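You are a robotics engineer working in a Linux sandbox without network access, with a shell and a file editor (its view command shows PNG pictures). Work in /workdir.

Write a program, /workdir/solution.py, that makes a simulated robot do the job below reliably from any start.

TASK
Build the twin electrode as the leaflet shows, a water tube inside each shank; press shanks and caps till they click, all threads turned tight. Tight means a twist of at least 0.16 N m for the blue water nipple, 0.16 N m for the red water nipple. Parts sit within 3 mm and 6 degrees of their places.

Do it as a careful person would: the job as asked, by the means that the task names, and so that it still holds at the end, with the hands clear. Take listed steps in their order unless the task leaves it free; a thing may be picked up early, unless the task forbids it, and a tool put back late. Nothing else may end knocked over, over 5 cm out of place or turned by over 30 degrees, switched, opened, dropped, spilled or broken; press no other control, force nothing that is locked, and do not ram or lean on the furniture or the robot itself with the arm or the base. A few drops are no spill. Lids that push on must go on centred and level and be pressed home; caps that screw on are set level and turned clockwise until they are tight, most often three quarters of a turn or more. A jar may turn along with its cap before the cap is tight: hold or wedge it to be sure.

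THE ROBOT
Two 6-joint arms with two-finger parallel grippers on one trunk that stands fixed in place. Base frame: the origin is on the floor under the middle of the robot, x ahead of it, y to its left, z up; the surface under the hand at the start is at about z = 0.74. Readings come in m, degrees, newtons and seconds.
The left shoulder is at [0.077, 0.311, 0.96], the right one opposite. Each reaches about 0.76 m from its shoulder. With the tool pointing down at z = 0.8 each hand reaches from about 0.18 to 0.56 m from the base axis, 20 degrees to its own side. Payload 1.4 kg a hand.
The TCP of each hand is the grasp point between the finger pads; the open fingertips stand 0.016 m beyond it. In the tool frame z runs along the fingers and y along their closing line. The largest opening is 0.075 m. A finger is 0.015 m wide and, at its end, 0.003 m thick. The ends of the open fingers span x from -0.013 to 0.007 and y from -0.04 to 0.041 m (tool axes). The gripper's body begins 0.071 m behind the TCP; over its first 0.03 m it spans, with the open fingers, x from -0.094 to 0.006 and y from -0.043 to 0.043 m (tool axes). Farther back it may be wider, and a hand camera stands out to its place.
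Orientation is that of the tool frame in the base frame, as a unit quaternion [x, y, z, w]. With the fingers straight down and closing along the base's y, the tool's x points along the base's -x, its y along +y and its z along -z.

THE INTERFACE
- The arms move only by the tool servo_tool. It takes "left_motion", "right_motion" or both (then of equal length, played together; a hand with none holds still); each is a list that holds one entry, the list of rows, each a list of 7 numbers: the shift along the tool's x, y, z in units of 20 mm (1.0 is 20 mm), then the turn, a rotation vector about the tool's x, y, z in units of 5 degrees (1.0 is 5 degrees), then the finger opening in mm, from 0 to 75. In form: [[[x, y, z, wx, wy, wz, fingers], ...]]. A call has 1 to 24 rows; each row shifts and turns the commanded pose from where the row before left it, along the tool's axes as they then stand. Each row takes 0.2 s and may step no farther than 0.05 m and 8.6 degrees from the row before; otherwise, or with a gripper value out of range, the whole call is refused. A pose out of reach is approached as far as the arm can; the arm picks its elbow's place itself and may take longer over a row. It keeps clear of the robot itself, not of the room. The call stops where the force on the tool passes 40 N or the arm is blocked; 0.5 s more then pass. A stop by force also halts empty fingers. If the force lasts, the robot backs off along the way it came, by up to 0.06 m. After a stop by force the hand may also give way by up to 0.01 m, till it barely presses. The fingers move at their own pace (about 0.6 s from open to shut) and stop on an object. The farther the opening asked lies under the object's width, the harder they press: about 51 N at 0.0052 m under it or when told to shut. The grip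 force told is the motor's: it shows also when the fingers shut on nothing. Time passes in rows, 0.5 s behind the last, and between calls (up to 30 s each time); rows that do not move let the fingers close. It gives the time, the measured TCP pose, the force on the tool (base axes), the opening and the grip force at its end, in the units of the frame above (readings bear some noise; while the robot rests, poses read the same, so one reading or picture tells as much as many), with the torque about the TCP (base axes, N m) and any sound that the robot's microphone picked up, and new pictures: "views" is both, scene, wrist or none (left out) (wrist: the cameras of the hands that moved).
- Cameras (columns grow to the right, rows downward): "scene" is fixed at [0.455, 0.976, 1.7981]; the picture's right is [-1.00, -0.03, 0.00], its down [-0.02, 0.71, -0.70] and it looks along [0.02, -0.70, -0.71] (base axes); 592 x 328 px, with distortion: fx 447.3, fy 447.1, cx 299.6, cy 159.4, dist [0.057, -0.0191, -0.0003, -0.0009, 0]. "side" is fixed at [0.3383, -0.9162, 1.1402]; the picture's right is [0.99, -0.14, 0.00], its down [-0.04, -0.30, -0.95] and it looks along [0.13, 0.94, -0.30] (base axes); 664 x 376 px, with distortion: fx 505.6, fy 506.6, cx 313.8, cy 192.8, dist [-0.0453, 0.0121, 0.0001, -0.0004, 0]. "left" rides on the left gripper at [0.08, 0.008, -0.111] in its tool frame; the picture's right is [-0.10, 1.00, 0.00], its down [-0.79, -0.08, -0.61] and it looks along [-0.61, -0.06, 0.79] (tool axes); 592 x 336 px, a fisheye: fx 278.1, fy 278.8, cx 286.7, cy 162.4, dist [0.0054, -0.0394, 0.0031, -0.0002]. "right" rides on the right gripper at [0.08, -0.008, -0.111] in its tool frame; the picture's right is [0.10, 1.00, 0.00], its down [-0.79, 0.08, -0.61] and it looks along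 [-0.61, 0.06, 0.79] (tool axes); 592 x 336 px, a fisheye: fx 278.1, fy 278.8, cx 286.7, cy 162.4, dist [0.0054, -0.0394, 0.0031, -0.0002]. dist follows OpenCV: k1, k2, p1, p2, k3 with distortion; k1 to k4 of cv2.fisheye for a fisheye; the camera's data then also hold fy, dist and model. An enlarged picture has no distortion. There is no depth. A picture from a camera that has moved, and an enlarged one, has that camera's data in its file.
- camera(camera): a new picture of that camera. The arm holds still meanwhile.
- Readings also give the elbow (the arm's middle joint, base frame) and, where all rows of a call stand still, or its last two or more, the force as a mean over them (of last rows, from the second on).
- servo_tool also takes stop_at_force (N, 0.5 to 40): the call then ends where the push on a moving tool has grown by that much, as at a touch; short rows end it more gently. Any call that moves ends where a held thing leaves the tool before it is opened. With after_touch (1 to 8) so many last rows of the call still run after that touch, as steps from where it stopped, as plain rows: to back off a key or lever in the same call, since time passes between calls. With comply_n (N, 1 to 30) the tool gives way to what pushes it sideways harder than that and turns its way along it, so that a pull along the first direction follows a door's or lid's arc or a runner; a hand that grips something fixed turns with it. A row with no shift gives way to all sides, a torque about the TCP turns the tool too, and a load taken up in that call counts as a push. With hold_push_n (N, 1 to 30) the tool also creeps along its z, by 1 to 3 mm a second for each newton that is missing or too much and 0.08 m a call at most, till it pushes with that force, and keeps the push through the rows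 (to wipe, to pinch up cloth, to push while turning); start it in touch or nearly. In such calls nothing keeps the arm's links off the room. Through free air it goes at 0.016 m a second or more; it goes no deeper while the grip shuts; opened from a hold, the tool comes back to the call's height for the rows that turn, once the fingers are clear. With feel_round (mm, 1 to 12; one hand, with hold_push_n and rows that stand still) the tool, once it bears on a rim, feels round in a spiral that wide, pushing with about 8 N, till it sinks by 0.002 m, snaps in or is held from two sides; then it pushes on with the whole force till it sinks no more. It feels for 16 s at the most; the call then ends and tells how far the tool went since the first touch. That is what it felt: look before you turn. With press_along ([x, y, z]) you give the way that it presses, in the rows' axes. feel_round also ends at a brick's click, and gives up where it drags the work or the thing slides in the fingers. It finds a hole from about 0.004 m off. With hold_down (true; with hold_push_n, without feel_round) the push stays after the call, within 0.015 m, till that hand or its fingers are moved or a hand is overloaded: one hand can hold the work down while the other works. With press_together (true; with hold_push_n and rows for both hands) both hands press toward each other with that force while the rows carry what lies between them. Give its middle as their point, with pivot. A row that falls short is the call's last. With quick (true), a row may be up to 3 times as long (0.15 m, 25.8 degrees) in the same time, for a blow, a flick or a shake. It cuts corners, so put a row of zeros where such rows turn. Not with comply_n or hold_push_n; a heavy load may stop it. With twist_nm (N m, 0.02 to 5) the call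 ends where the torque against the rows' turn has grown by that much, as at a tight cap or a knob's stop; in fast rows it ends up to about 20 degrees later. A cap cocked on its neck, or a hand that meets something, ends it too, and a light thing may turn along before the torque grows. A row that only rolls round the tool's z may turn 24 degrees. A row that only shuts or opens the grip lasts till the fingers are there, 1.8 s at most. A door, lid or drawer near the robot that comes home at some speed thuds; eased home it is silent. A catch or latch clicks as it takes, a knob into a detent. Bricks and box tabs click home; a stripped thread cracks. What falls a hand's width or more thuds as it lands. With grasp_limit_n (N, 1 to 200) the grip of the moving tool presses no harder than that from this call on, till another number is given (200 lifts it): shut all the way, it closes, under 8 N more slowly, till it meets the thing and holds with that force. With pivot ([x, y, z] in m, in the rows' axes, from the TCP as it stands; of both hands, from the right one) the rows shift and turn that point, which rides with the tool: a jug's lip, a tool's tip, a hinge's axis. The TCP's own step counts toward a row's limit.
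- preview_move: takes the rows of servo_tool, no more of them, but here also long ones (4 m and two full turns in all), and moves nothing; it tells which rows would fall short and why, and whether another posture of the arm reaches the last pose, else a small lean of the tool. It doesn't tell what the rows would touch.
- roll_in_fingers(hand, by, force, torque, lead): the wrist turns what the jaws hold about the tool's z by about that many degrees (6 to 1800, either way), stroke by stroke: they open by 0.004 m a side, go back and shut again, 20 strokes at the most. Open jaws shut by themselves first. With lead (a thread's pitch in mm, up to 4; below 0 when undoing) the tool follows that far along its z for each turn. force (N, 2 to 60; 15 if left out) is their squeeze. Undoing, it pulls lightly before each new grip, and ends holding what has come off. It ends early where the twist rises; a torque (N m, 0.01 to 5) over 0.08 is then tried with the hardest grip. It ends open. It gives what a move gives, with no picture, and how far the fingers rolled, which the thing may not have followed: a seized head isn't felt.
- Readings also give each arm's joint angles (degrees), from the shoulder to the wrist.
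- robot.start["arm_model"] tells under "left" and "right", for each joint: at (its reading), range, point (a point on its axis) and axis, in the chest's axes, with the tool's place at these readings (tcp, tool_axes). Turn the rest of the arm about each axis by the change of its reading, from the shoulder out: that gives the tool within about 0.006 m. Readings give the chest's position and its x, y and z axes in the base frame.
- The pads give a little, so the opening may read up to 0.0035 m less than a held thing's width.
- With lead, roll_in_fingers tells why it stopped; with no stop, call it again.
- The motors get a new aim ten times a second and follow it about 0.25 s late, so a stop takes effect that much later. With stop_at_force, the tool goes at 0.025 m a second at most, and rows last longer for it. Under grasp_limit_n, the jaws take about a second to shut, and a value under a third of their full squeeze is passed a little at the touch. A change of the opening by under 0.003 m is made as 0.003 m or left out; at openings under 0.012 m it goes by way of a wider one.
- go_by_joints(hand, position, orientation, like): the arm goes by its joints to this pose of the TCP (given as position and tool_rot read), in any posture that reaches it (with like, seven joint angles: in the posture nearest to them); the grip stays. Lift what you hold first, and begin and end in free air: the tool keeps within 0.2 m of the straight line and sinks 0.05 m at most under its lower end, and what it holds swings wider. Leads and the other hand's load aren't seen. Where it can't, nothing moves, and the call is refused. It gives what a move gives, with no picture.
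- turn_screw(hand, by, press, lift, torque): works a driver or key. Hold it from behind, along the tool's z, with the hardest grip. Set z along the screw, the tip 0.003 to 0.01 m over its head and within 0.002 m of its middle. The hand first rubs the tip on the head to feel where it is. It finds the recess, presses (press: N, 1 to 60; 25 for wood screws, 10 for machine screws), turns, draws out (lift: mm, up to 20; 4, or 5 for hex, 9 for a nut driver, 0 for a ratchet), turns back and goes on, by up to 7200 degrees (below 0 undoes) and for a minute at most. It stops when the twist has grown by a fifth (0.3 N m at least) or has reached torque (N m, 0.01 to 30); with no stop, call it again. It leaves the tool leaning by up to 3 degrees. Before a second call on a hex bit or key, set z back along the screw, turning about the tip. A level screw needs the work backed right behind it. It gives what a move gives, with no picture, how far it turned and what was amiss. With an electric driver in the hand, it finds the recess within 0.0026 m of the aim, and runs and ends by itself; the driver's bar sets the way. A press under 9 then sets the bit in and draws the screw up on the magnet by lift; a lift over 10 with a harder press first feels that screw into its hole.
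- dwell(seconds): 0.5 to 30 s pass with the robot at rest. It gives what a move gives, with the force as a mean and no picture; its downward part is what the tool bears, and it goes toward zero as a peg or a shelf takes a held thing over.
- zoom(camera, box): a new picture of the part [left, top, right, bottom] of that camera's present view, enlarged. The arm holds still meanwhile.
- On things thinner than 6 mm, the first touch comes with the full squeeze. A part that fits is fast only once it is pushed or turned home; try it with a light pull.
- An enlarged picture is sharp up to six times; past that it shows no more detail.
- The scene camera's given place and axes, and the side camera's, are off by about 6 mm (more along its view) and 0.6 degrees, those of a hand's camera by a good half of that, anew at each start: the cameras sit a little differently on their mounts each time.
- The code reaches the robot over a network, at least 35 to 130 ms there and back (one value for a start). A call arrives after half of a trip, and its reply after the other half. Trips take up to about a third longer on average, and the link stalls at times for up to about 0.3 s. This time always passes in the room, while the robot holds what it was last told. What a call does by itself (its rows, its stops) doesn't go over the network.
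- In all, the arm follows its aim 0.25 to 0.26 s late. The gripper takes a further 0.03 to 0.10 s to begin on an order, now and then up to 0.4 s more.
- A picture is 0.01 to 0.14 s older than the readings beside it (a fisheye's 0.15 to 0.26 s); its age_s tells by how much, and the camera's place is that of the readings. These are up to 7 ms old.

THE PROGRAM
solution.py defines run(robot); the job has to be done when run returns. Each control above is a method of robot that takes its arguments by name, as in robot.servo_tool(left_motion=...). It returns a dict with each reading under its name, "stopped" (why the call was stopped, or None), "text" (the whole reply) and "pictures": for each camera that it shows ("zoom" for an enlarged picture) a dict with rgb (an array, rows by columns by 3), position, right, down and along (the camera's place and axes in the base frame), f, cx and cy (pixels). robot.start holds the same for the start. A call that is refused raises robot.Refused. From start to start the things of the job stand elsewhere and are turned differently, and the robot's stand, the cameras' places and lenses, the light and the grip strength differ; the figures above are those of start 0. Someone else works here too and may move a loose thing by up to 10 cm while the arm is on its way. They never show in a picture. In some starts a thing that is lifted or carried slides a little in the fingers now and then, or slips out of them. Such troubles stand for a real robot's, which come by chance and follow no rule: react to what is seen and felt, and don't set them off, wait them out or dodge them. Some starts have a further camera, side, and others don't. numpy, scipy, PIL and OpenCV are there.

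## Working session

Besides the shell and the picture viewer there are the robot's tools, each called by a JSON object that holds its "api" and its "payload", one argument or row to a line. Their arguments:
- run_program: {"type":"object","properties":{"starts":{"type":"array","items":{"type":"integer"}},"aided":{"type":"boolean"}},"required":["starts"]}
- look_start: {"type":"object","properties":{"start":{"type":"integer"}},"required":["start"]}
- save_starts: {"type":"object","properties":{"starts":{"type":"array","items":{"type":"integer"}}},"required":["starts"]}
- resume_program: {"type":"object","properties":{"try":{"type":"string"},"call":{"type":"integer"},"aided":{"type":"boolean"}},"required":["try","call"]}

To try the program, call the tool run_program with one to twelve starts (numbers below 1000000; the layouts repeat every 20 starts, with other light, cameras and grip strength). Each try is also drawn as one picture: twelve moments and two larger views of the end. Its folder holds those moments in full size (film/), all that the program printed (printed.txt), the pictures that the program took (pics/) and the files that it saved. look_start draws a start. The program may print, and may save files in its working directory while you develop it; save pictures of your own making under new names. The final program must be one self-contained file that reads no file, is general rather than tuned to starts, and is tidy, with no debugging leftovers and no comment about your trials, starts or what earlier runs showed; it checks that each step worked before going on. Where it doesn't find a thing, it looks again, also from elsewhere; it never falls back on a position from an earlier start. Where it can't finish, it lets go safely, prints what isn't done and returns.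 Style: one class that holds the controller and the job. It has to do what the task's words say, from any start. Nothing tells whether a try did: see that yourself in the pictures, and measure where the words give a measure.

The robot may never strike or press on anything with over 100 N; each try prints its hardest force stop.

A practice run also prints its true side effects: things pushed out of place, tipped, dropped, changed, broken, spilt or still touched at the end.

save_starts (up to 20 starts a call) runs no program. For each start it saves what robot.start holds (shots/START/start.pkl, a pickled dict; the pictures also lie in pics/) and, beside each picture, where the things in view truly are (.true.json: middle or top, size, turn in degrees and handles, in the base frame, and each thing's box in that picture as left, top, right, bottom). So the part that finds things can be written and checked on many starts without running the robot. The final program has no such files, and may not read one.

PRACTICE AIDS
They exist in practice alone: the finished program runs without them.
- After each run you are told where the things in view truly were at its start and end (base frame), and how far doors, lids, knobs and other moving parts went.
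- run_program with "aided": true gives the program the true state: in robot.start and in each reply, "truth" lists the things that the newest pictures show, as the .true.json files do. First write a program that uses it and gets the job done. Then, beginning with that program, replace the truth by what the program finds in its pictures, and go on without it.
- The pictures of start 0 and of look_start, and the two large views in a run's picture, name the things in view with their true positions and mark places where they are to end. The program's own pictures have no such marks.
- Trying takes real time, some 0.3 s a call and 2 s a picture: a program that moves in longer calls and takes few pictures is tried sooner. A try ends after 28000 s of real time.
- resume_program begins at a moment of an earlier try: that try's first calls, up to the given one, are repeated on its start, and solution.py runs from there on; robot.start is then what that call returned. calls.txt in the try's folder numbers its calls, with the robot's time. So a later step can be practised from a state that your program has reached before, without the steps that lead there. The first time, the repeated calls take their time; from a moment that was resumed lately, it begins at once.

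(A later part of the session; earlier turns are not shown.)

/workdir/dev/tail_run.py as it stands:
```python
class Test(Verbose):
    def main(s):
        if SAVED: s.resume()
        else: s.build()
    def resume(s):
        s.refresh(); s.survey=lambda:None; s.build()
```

```bash
cd /workdir; wc -l src/*.py dev/debug.py dev/tail_run.py
```

```text
   150 src/00_head.py
   108 src/05_shapes.py
   254 src/10_motion.py
   208 src/20_see.py
   152 src/25_calibrate.py
   144 src/30_find.py
   185 src/35_locate.py
   193 src/40_plan.py
   231 src/50_handle.py
   118 src/60_job.py
     3 src/90_run.py
   128 dev/debug.py
     6 dev/tail_run.py
  1880 total
```

```bash
cd /workdir; cat src/00_head.py src/05_shapes.py
```

```text
"""Builds the twin electrode with two soft arms, guided by their cameras.

Lengths are in mm and angles in degrees. The world frame is the base frame, moved up to the table top.
A pose is a 4 x 4 matrix. A part's frame has its origin in the middle of its lower end and z along its axis.
"""
import itertools
import math
from types import SimpleNamespace as Record

import cv2
import numpy as np
from scipy.optimize import least_squares
from scipy.spatial import ConvexHull
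from scipy.spatial.transform import Rotation

RAD = math.pi / 180
TABLE = np.array([0.0, 0.0, 740.0])
HANDS = ('left', 'right')

# The arm: for each joint its place in the frame of the joint before, and its axis.
SHOULDERS = {'left': (60, 300, 220), 'right': (60, -300, 220)}
JOINTS = (((0, 0, 0), 2), ((20, 0, 0), 1), ((0, 0, 264), 1), ((-60, 0, 245), 1), ((0, 0, 74), 0), ((0, 0, 0), 2))
TCP = np.array([44.0, 0.0, 166.3])
LOWEST = np.array([-120, -60, 24, -83, -83, -113])
HIGHEST = np.array([120, 110, 168, 83, 83, 113])
STIFFNESS = np.array([75, 75, 80, 14, 14, 14]) * 1000 * RAD     # N mm per degree
SHAKE = np.array([0.6, 1, -1, 1, 1, 1])       # a way to shake the joints that moves the TCP little

TILTS = (-58, -50, -42, -34, -20, -10, 0, 10, 18, 26, 34, 42, 48, 53, 57, 63, 70, 80, 90)      # of a grip, to a part's axis
PAD = 2.5               # how far the middle of the finger pads lies beside the TCP
APPROACH = 40.0         # the straight way along the fingers, to a part and away from it

# The holder, in its own frame: x away from the robot, y toward the blue end.
HOLDER_TOP = 52.0
HOLES = {'blue': 90.0, 'long': 33.0, 'short': -33.0, 'red': -90.0}

# Each colour as a few shades: mean and spread of log(R/G), log(B/G) and log(G), taken relative to the green table.
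SHADES = {
    'table': (((0.02, 0.01, -0.1), (0.05, 0.04, 0.3)), ((0.04, 0.01, -0.6), (0.07, 0.05, 0.35))),
    'red': (((1.25, 0.02, -0.85), (0.35, 0.11, 0.45)), ((1.75, -0.3, -1.65), (0.35, 0.18, 0.4))),
    'blue': (((-0.35, 0.73, -0.75), (0.2, 0.18, 0.4)), ((-0.05, 0.7, -0.2), (0.12, 0.14, 0.3))),
    'brass': (((0.5, -0.45, -0.4), (0.12, 0.18, 0.75)), ((0.27, -0.57, -0.6), (0.11, 0.2, 0.35)),
              ((0.75, -0.85, -0.5), (0.13, 0.3, 0.35))),
    'copper': (((0.58, 0.06, -0.3), (0.09, 0.05, 0.4)), ((0.3, -0.08, -0.6), (0.15, 0.07, 0.3)),
               ((0.4, 0.13, 0.3), (0.09, 0.05, 0.25)), ((0.85, -0.08, -1.1), (0.25, 0.1, 0.6))),
    'bronze': (((0.8, -0.25, -0.2), (0.09, 0.08, 0.25)), ((0.7, -0.35, -0.7), (0.25, 0.12, 0.3)),
               ((0.52, -0.06, 0.1), (0.16, 0.11, 0.35))),
    'white': (((0.34, 0.18, 0.2), (0.05, 0.04, 0.35)), ((0.23, 0.09, -0.4), (0.07, 0.05, 0.5))),
    'black': (((0.36, 0.25, -0.9), (0.05, 0.05, 0.35)), ((0.1, 0.08, -1.5), (0.17, 0.11, 0.45)),
              ((0.32, 0.2, -0.3), (0.05, 0.04, 0.4))),
}


def pose(shift=(0, 0, 0), turn=(0, 0, 0)):
    """The pose with this place and this rotation vector."""
    matrix = np.eye(4)
    matrix[:3, :3] = cv2.Rodrigues(np.array(turn, float) * RAD)[0]
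    matrix[:3, 3] = shift
    return matrix


def inverse(matrix):
    result = np.eye(4)
    result[:3, :3] = matrix[:3, :3].T
    result[:3, 3] = -matrix[:3, 3] @ matrix[:3, :3]
    return result


def apply(matrix, points):
    return np.asarray(points, float) @ matrix[:3, :3].T + matrix[:3, 3]


def turn_of(matrix):
    return Rotation.from_matrix(matrix[:3, :3]).as_rotvec() / RAD


def about(point, shift=(0, 0, 0), turn=(0, 0, 0)):
    """The motion that turns about a point and then shifts."""
    return pose(np.add(point, shift), turn) @ pose(np.negative(point))


def leaning(place, heading, tilt):
    """The tool pose whose fingers point down, swung by tilt toward heading, with the camera underneath."""
    return pose(place, (0, 0, heading)) @ pose(turn=(0, 180 - tilt, 0))


def euler(axes, *angles):
    """The rotations about some moving axes for all combinations of their angles, as poses."""
    turns = Rotation.from_euler(axes, list(itertools.product(*angles)), degrees=True).as_matrix()
    poses = np.tile(np.eye(4), (len(turns), 1, 1))
    poses[:, :3, :3] = turns
    return poses


def bearing(vector):
    return math.atan2(vector[1], vector[0]) / RAD


def unit(vector):
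    return vector / (np.linalg.norm(vector, axis=-1, keepdims=True) + 1e-12)


def ring(radius, z, y=0.0, sides=32):
    angle = np.arange(sides) * 2 * np.pi / sides
    return np.c_[radius * np.cos(angle), y + radius * np.sin(angle), np.full(sides, z)]


def turned(*profile, sides=32):
    """The corners of a convex body of revolution, from (height, radius) pairs."""
    return np.vstack([ring(radius, z, sides=sides) for z, radius in profile])


def box(xs, ys, zs, chamfer=0.0):
    cut = np.array([chamfer, -chamfer])
    return np.array([*itertools.product(xs + cut, ys, zs), *itertools.product(xs, ys + cut, zs)], float)


def solid(pieces, marks=(), spacing=2.0):
    """A shape made of convex (colour, corners) pieces, with their planes and with points along all edges.

    marks are (closed line, normal) pairs: rims of holes and borders of labels on the faces.
    """
    planes, lines = [], []
    for index, (_, corners) in enumerate(pieces):
        hull = ConvexHull(corners)
        planes.append(np.unique(hull.equations.round(5), axis=0))
        normal = hull.equations[:, :3]
        for face, corner in zip(*np.nonzero(hull.neighbors > np.arange(len(normal))[:, None])):
            other = hull.neighbors[face, corner]
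            cosine = normal[face] @ normal[other]
            if cosine < 0.9999:
                ends = corners[np.delete(hull.simplices[face], corner)]
                lines.append([*ends[0], *ends[1], *normal[face], *normal[other], cosine < 0.72, index])
    for loop, normal in marks:
        lines += [[*a, *b, *normal, *normal, True, -1] for a, b in zip(loop, np.roll(loop, 1, axis=0))]
    lines = np.array(lines, float)
    counts = np.ceil(np.linalg.norm(lines[:, 3:6] - lines[:, :3], axis=1) / spacing).astype(int)
    share = np.concatenate([(np.arange(count) + 0.5) / count for count in counts])[:, None]
    lines = np.repeat(lines, counts, axis=0)
    points = lines[:, :3] * (1 - share) + lines[:, 3:6] * share
    corners = np.vstack([corners for _, corners in pieces])
    centre = (corners.min(0) + corners.max(0)) / 2
    skin = np.vstack([corners, points])
    skin = skin[np.unique(np.round(skin / (2 * spacing)), axis=0, return_index=True)[1]]
    return Record(pieces=pieces, planes=np.vstack(planes), starts=np.cumsum([0] + [len(p) for p in planes[:-1]]),
                  points=points, tangents=unit(lines[:, 3:6] - lines[:, :3]), normals=lines[:, 6:12].reshape(-1, 2, 3),
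                  crease=lines[:, 12] > 0, piece=lines[:, 13].astype(int), sharp=np.ones(len(points), bool), skin=skin,
                  spare=0.0, centre=centre, radius=np.linalg.norm(corners - centre, axis=1).max())


class TwinElectrode:
    """The controller of both arms and the job that they do."""

    # ------------------------------------------------------------------ what is known beforehand

    def __init__(self, robot):
        self.robot = robot
        self.cameras = {name: Record(name=name, lens=picture, mount=self.given_pose(picture), error=np.zeros(6),
                                     tcps=[])
                        for name, picture in robot.start['pictures'].items()}
        self.arms = {name: Record(name=name, offsets=np.zeros(6), sag=np.zeros(6), opening=75.0, load=None)
                     for name in HANDS}
        self.read(robot.start)
        for arm in self.arms.values():
            arm.aim = arm.reading
            camera = self.cameras[arm.name]
            camera.mount = inverse(arm.reading) @ camera.mount
        self.hand_shapes = {}
        self.holder = Record(name='holder', shape=self.holder_shape(), pose=None)
        trunk = [('dark', box((0, 162), (-425, 425), (45, 125))), ('dark', box((0, 112), (-355, 355), (125, 400)))]
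        self.trunk = Record(name='trunk', shape=solid(trunk, spacing=10), pose=pose())
        sheet = np.array([(x + back, y, z) for x, z in ((0, 0), (151, 260)) for y in (-212, 212) for back in (0, 3)], float)
        stand = np.array([(x, y, z) for x, z in ((5, 0), (125, 205), (198, 0)) for y in (-203, 203)], float)
        self.leaflet = Record(name='leaflet', shape=solid([('paper', sheet), ('paper', stand)], spacing=5), pose=None)
        self.leaflet.shape.sharp = self.leaflet.shape.piece == 0
        block = solid([('black', box((-25, 25), (-75, 75), (0, 21), 4))], spacing=3)
        self.blocks = [Record(name='block', kind='block', model='block', shape=block, colour='black', area=7500,
                              width=30, length=60, spin=5, tilts=(0,), pose=None, state='loose', support=0.0) for _ in range(2)]
        self.parts = self.part_list()
        self.sightings, self.finds = [], []
        self.ground, self.unseen = np.zeros((0, 3)), np.zeros(0)

    @staticmethod
    def holder_shape():
        up, front = (0, 0, 1), (-1, 0, 0)
        marks = [(ring(6.3 if abs(y) > 50 else 9.0, HOLDER_TOP, y), up) for y in HOLES.values()]
        marks += [(ring(radius, HOLDER_TOP, HOLES['blue']), up) for radius in (14.2, 18.0)]
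        marks += [(np.array([(-30, y - 18, 30.7), (-30, y + 18, 30.7), (-30, y + 18, 44.7), (-30, y - 18, 44.7)]),
                   front) for y in HOLES.values()]
        pieces = [('orange', box((-30, 30), (-115, 115), (12, HOLDER_TOP), 4)),
                  ('steel', box((-45, 45), (-139, 139), (0, 12)))]
        pieces += [('steel', turned((12, 6.2), (17, 6.2), sides=12) + (x, y, 0)) for x in (-34, 34) for y in (-128, 128)]
        shape = solid(pieces, marks, spacing=3)
        shape.sharp = shape.piece < 2
        return shape

    @staticmethod
    def part_list():
        """The twelve loose parts in the leaflet's order.

        tilts: the ways it is laid out on the table; fallen: the further ways it may land if it slips from the fingers.
        width and hold: diameter and height of the place to grip. depth: how far the TCP stays before that place.
        gates, rest and seat: the heights of its lower end where it has to pass into or over something, where it
        comes to rest by itself, and at home. spin: how far its turn about its own axis is fitted.
        """
        def add(name, kind, pieces, bores=(), spin=0.01, weight=0.0, fallen=(), **facts):
            length = max(corners[:, 2].max() for _, corners in pieces)
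            shape = solid(pieces, [(ring(radius, length * end), (0, 0, 2 * end - 1)) for end, radius in bores])
            parts.append(Record(name=name, kind=kind, hole=name.split()[0], shape=shape, length=length, spin=spin,
                                model=kind if kind in ('sleeve', 'cap') else name, colour=pieces[len(pieces) // 2][0],
                                area=length * facts['width'], weight=weight, fallen=fallen, pose=None, state='loose',
                                support=0.0, moves=0, **facts))

        parts, sizes = [], (('long', 98), ('short', 74))
        for colour in ('blue', 'red'):
            add(f'{colour} water nipple', 'nipple',
                [('brass', turned((0, 4.9), (2.2, 5.6), (10, 5.6))), (colour, turned((10, 12.6), (24, 12.6))),
                 ('brass', turned((24, 5.2), (38.3, 5.2), (40, 4.1)))],
                tilts=(90, 117, 55), width=26, hold=19, depth=10, gates=(52,), rest=48, seat=42)
        for colour in ('blue', 'red'):
            add(f'{colour} dust cap', 'dust cap', [(colour, turned((0, 9), (19, 9), (20, 8)))], [(0, 5.2)],
                tilts=(0,), fallen=(90, 180), width=18, hold=14, depth=8, gates=(82,), rest=78, seat=66)
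        for size, length in sizes:
            add(f'{size} water tube', 'tube', [('brass', turned((0, 4), (length - 4, 4)))],
                tilts=(), fallen=(90,), width=8, hold=length - 20, depth=4, gates=(36,), rest=20, seat=20)
        for size, length in sizes:
            nut = apply(pose(turn=(0, 0, 30)), turned((14, 14.4), (26, 14.4), sides=6))
            add(f'{size} shank', 'shank',
                [('copper', turned((0, 7.3), (1, 8.2), (14, 8.8))), ('copper', nut),
                 ('copper', turned((26, 10), (length - 12, 10), (length - 10, 8))),
                 ('copper', turned((length - 10, 5.4), (length, 5.4)))], spin=6, weight=length / 50,
                tilts=(93,), width=20, hold=46, depth=6, gates=(length + 16, 52), rest=39.5, seat=38)
        for size, length in sizes:
            add(f'{size} shank\'s sleeve', 'sleeve', [('white', turned((0, 14), (24, 14)))], [(0, 10.4), (1, 10.4)],
                tilts=(0,), fallen=(90,), width=28, hold=16, depth=8, gates=(length + 28,), rest=64, seat=64)
        for size, length in sizes:
            add(f'{size} shank\'s welding cap', 'cap',
                [('bronze', turned((0, 8), (13.5, 8), (16, 7.1), (18, 5.6), (20, 3)))], [(0, 6.5)],
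                tilts=(90,), fallen=(0,), width=16, hold=10, depth=10, gates=(length + 38,), rest=length + 35.5, seat=length + 28)
        return parts

    def hand_shape(self, opening):
        """The gripper with its camera, in the tool frame."""
        opening = round(opening)
        if opening not in self.hand_shapes:
            # Cuts across a finger: z, then its span in x, then its span in y beyond half the opening.
            cuts = ((16, (-6, 5.7), (0, 2.8)), (-12, (-28.2, 6.6), (0, 7)), (-33, (-46, 6.6), (1.6, 15.7)),
                    (-56, (-92, 6.6), (2, 25)), (-66, (-92, 6.6), (2, 25)))
            pieces = [np.array([(x, side * (opening / 2 + y), z) for z, xs, ys in pair for x in xs for y in ys])
                      for pair in zip(cuts, cuts[1:]) for side in (-1, 1)]
            pieces += [box((-100, 9), (-49, 49), (-90, -58)), turned((-200, 36), (-88, 36), sides=8) + (-44, 0, 0),
                       box((-15, 66), (-14, 14), (-132, -112)), box((74, 99), (-20, 20), (-134, -108))]
            shape = solid([('dark', corners) for corners in pieces], spacing=3)
            shape.sharp = (shape.points[:, 2] > -32) & (np.abs(shape.points[:, 2] + 12) > 0.1)
            shape.spare = np.clip(shape.skin[:, 2], 0, 6)
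            self.hand_shapes[opening] = shape
        return self.hand_shapes[opening]
```

```bash
cd /workdir; cat src/10_motion.py
```

```text
    # ------------------------------------------------------------------ kinematics

    @staticmethod
    def frames(arm, angles):
        """The frames of the six joints and of the tool."""
        frame, chain = pose(SHOULDERS[arm.name]), []
        for (shift, axis), angle in zip(JOINTS, angles):
            frame = frame @ pose(shift, np.eye(3)[axis] * angle)
            chain.append(frame)
        return chain + [frame @ pose(TCP)]

    def tool_at(self, arm, angles):
        return self.frames(arm, angles)[-1]

    @staticmethod
    def angles_for(arm, tool):
        """The joint angles for one or many tool poses; the elbow is straight where a pose lies too far away."""
        x, y, z = (tool[..., :3, 3] - tool[..., :3, :3] @ TCP - SHOULDERS[arm.name]).T
        swing = np.arctan2(y, x)
        cos, sin = np.cos(swing), np.sin(swing)
        across = cos * tool[..., 1, :].T - sin * tool[..., 0, :].T
        pitch = np.arctan2(cos * tool[..., 0, 2] + sin * tool[..., 1, 2], tool[..., 2, 2]) % (2 * np.pi)
        out, up = np.hypot(x, y) - 20 - 74 * np.sin(pitch), z - 74 * np.cos(pitch)
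        upper, fore = 264, math.hypot(60, 245)
        bend = np.arccos(np.clip((out ** 2 + up ** 2 - upper ** 2 - fore ** 2) / (2 * upper * fore), -1, 1))
        shoulder = np.arctan2(out, up) - np.arctan2(fore * np.sin(bend), upper + fore * np.cos(bend))
        elbow = bend + math.atan2(60, 245)
        return np.array([swing, shoulder, elbow, pitch - shoulder - elbow, -np.arcsin(np.clip(across[2], -1, 1)),
                         np.arctan2(across[0], across[1])]).T / RAD

    def slack(self, arm, tool):
        """How many degrees the joints stay inside their ranges at one or many true tool poses."""
        angles = self.angles_for(arm, tool)
        read = angles - arm.offsets
        return np.minimum(np.minimum(angles, read) - LOWEST, HIGHEST - np.maximum(angles, read)).min(axis=-1)

    # ------------------------------------------------------------------ moving

    def read(self, reply):
        """Takes in the readings of a reply."""
        self.reply = reply
        for name, arm in self.arms.items():
            arm.reading = pose(np.multiply(reply[name + '_position'], 1000) - TABLE)
            arm.reading[:3, :3] = Rotation.from_quat(reply[name + '_tool_rot']).as_matrix()
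            arm.angles = self.angles_for(arm, arm.reading) + arm.offsets
            arm.pose = self.tool_at(arm, arm.angles)
            arm.width = reply[name + '_width'] * 1000
            arm.force, arm.moment = (np.array(reply[name + key]) for key in ('_ft_force', '_moment'))
            if arm.load:
                arm.load.pose = arm.pose @ arm.load.in_hand

    def send(self, arm, targets, **options):
        """Steps the tool through poses given as the robot reads them. Returns why it stopped early, or None.

        Fast joints would leave the true hand behind its readings, so steps that turn a joint far are divided.
        """
        way = [arm.aim, *targets]
        counts = np.abs(np.diff(self.angles_for(arm, np.array(way)), axis=0))[:, :3].max(axis=1) / 7
        targets = [step for a, b, count in zip(way, way[1:], counts) for step in self.between(a, b, 48, 8.4, count)]
        for first in range(0, len(targets), 24):
            way = [arm.aim, *targets[first:first + 24]]
            steps = [inverse(a) @ b for a, b in zip(way, way[1:])]
            rows = [[*(step[:3, 3] / 20).tolist(), *(turn_of(step) / 5).tolist(), float(arm.opening)] for step in steps]
            self.read(self.robot.servo_tool(**{arm.name + '_motion': [rows]}, views='none', **options))
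            arm.aim = way[-1]
            stop = self.reply['stopped'] or next((key for key in self.reply if 'out of reach' in key), None)
            if stop:
                arm.aim = arm.reading
                return stop
        return None

    def move(self, arm, targets, **options):
        """Like send, for a way that must not end early."""
        stop = self.send(arm, targets, **options)
        if stop:
            raise RuntimeError(f'the {arm.name} arm was stopped: {stop}')

    @staticmethod
    def between(start, end, stride, swing=8.0, least=1):
        """Poses along the straight way from start to end, without start."""
        shift, turn = end[:3, 3] - start[:3, 3], turn_of(inverse(start) @ end)
        count = math.ceil(max(np.linalg.norm(shift) / stride, np.linalg.norm(turn) / swing, least, 1))
        return [pose(shift * k / count) @ start @ pose(turn=turn * k / count) for k in range(1, count + 1)]

    def aim_for(self, arm, tool, push=0.0):
        """The pose to ask for, so that the soft joints bear their load at a true pose and push down with a force."""
        angles, point = self.angles_for(arm, tool), apply(tool, (0, 0, 10))
        force = (0, 0, (arm.load.weight if arm.load else 0) - push)
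        torques = [np.cross(frame[:3, axis], point - frame[:3, 3]) @ force
                   for frame, (_, axis) in zip(self.frames(arm, angles), JOINTS)]
        return self.tool_at(arm, angles - arm.offsets + arm.sag + torques / STIFFNESS)

    def glide(self, arm, tool, stride=10.0):
        """Moves the tool straight to a true pose."""
        self.move(arm, self.between(arm.aim, self.aim_for(arm, tool), stride))

    def settle(self, arm, tool, tolerance=0.5, tries=5, blocked=False):
        """Moves to a true pose nearby. A fading shake frees the joints from friction; what they miss is added.

        With blocked, something may hold the tool up, and its height is left as it comes.
        """
        for _ in range(tries):
            aim = self.aim_for(arm, tool)
            shakes = self.angles_for(arm, aim) + np.outer((0.5, -0.45, 0.4, -0.3, 0.2, -0.1, 0, 0), SHAKE)
            self.move(arm, self.between(arm.aim, aim, 6)[:-1] + [self.tool_at(arm, angles) for angles in shakes])
            goal = pose((0, 0, blocked * (arm.pose[2, 3] - tool[2, 3]))) @ tool
            if np.linalg.norm((arm.pose - goal)[:3, 3] * (1, 1, 0.5)) < tolerance:
                break
            arm.sag = arm.sag + 0.7 * (self.angles_for(arm, goal) - arm.angles)
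        if not (blocked or arm.load):
            # What an empty hand misses in free air is the drift of the summed steps.
            arm.aim, arm.sag = self.tool_at(arm, self.angles_for(arm, arm.aim) - arm.sag), np.zeros(6)

    def relax(self, arm):
        """Aims where the tool is, so that it presses no more."""
        self.send(arm, self.between(arm.aim, self.aim_for(arm, arm.pose), 10))

    def grip(self, arm, opening, **options):
        """Sets the fingers and waits until they are there."""
        arm.opening = min(75.0, opening)
        self.move(arm, [arm.aim] * 2, **options)

    def sweep(self, arm, start, end, stride=40.0, swing=8.0):
        """Joint angles along the way on which all joints turn evenly from start to end, without start."""
        count = 1
        while True:
            way = np.linspace(start, end, count + 1)
            tools = [self.tool_at(arm, angles) for angles in way]
            steps = [inverse(a) @ b for a, b in zip(tools, tools[1:])]
            over = max(np.abs(way[1] - way[0])[:3].max() / 6.9, *(np.linalg.norm(step[:3, 3]) / stride for step in steps),
                       *(np.linalg.norm(turn_of(step)) / swing for step in steps))
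            if over <= 1:
                return list(way[1:])
            count = math.ceil(count * over)

    def raised(self, arm, tool, height):
        """Joint angles with the tool at least this high, and drawn in as far as that needs."""
        inward = unit(np.r_[np.subtract(SHOULDERS[arm.name], tool[:3, 3])[:2], 0])
        for pull in (0, 20, 50, 100, -50, -100):
            lifted = pose(inward * pull + (0, 0, height - tool[2, 3])) @ tool
            if height > tool[2, 3] and self.slack(arm, lifted) > -2:
                return self.angles_for(arm, lifted)
        return self.angles_for(arm, tool)

    def route(self, arm, tool, margin):
        """The corners of a low way to a true pose that keeps a margin to everything, or None."""
        room, opening, known = self.obstacles(arm), max(arm.width, arm.opening), {}

        def free(place):
            return self.clearance(room, place, opening, arm.load, arm)

        ends = [(place[:3, 3], free(place) - 2) for place in (arm.pose, tool)]

        def clear(place):
            allowed = [gap + 0.15 * max(0, np.linalg.norm(place[:3, 3] - at) - 30) for at, gap in ends]
            return free(place) >= min(margin, *allowed)

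        def passable(start, end):
            key = *start, *end
            if key not in known:
                known[key] = all(clear(self.tool_at(arm, angles)) for angles in self.sweep(arm, start, end, 12, 5))
            return known[key]

        home = self.angles_for(arm, self.rest_pose(arm))
        for detour, height, *backs in itertools.product(([], [home]), (0, 70, 110, 150, 190, 230, 280), (0, 50), (0, 50)):
            first, last = (place @ pose((0, 0, -back)) for place, back in zip((arm.pose, tool), backs))
            if all(self.slack(arm, place) > 0 for place, back in zip((first, last), backs) if back):
                corners = [arm.angles, self.angles_for(arm, first), self.raised(arm, first, height), *detour,
                           self.raised(arm, last, height), self.angles_for(arm, last), self.angles_for(arm, tool)]
                legs = [(a, b) for a, b in zip(corners, corners[1:]) if np.abs(a - b).max() > 0.01]
                if all(passable(*leg) for leg in legs):
                    return [end for _, end in legs]
        return None

    def travel(self, arm, tool):
        """Takes the tool to a true pose, round whatever is in the way; the other arm makes room if it must."""
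        other = self.other(arm)
        corners = self.route(arm, tool, 18) if self.apart(arm, tool, self.arm_balls(other, other.angles)) > 10 else None
        if corners is None and not other.load:
            self.rest(other)
        for margin in (18, 10, 3):
            corners = self.route(arm, tool, margin) if corners is None else corners
        if corners is None:
            raise RuntimeError(f'the {arm.name} arm finds no free way')
        arm.sag = np.zeros(6)
        aims = [arm.aim] + [self.aim_for(arm, self.tool_at(arm, corner)) for corner in corners]
        corners = [self.angles_for(arm, aim) for aim in aims]
        self.move(arm, [self.tool_at(arm, step) for a, b in zip(corners, corners[1:]) for step in self.sweep(arm, a, b)])

    def other(self, arm):
        return self.arms[HANDS[arm.name == 'left']]

    @staticmethod
    def rest_pose(arm):
        side = 1 if arm.name == 'left' else -1
        return leaning((250, side * 370, 260), side * 20, 0)

    def resting(self, arm):
        return np.linalg.norm(arm.pose[:3, 3] - self.rest_pose(arm)[:3, 3]) < 30

    def rest(self, arm):
        if not self.resting(arm):
            self.travel(arm, self.rest_pose(arm))

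    # ------------------------------------------------------------------ keeping clear

    def things(self):
        """All things whose place is known."""
        things = self.holder, self.trunk, self.leaflet, *self.blocks, *self.parts
        return [thing for thing in things if thing.pose is not None]

    def arm_balls(self, arm, angles):
        """Balls (x, y, z, radius) that enclose the arm from the elbow to the fingertips."""
        chain = self.frames(arm, angles)
        balls = [(2, (0, 0, 0), 55), (2, (-55, 0, 70), 45), (2, (-60, 0, 150), 45), (3, (0, 0, 0), 55),
                 (4, (0, 0, 0), 45), (4, (-65, 0, 0), 48), (6, (-44, 0, -125), 40), (6, (-44, 0, -65), 72),
                 (6, (-12, 0, -15), 48), (6, (30, 0, -120), 22), (6, (87, 0, -120), 28)]
        return np.array([[*apply(chain[link], centre), radius] for link, centre, radius in balls])

    def obstacles(self, arm, without=()):
        """What an arm has to keep clear of."""
        things = [thing for thing in self.things() if thing is not arm.load and not any(thing is t for t in without)]
        other = self.other(arm)
        return Record(points=np.vstack([apply(thing.pose, thing.shape.skin) for thing in things]),
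                      large=[(inverse(thing.pose), thing.shape) for thing in things if thing.shape.radius > 60],
                      balls=self.arm_balls(other, other.angles))

    @staticmethod
    def distance(shape, points):
        """About how far the nearest of some points lies outside a shape, up to 40."""
        points = points[np.linalg.norm(points - shape.centre, axis=1) < shape.radius + 40]
        if not len(points):
            return 40.0
        heights = points @ shape.planes[:, :3].T + shape.planes[:, 3]
        return min(40.0, np.maximum.reduceat(heights, shape.starts, axis=1).min())

    def gap(self, room, shape, place):
        """How near a shape at a pose comes to the table and the obstacles."""
        skin = apply(place, shape.skin)
        return min((skin[:, 2] + shape.spare).min(), self.distance(shape, apply(inverse(place), room.points)),
                   *(self.distance(large, apply(back, skin)) for back, large in room.large))

    def clearance(self, room, tool, opening, load=None, arm=None):
        """How near the hand comes to anything; with load also the held part, with arm also to the other arm."""
        gap = self.gap(room, self.hand_shape(opening), tool)
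        if load:
            gap = min(gap, self.gap(room, load.shape, tool @ load.in_hand))
        return min(gap, self.apart(arm, tool, room.balls)) if arm else gap

    def apart(self, arm, tool, others):
        """How near an arm with its tool at a pose comes to the balls of the other arm."""
        balls = self.arm_balls(arm, self.angles_for(arm, tool))
        return (np.linalg.norm(balls[:, None, :3] - others[:, :3], axis=2) - balls[:, 3:] - others[:, 3]).min() - 10
```

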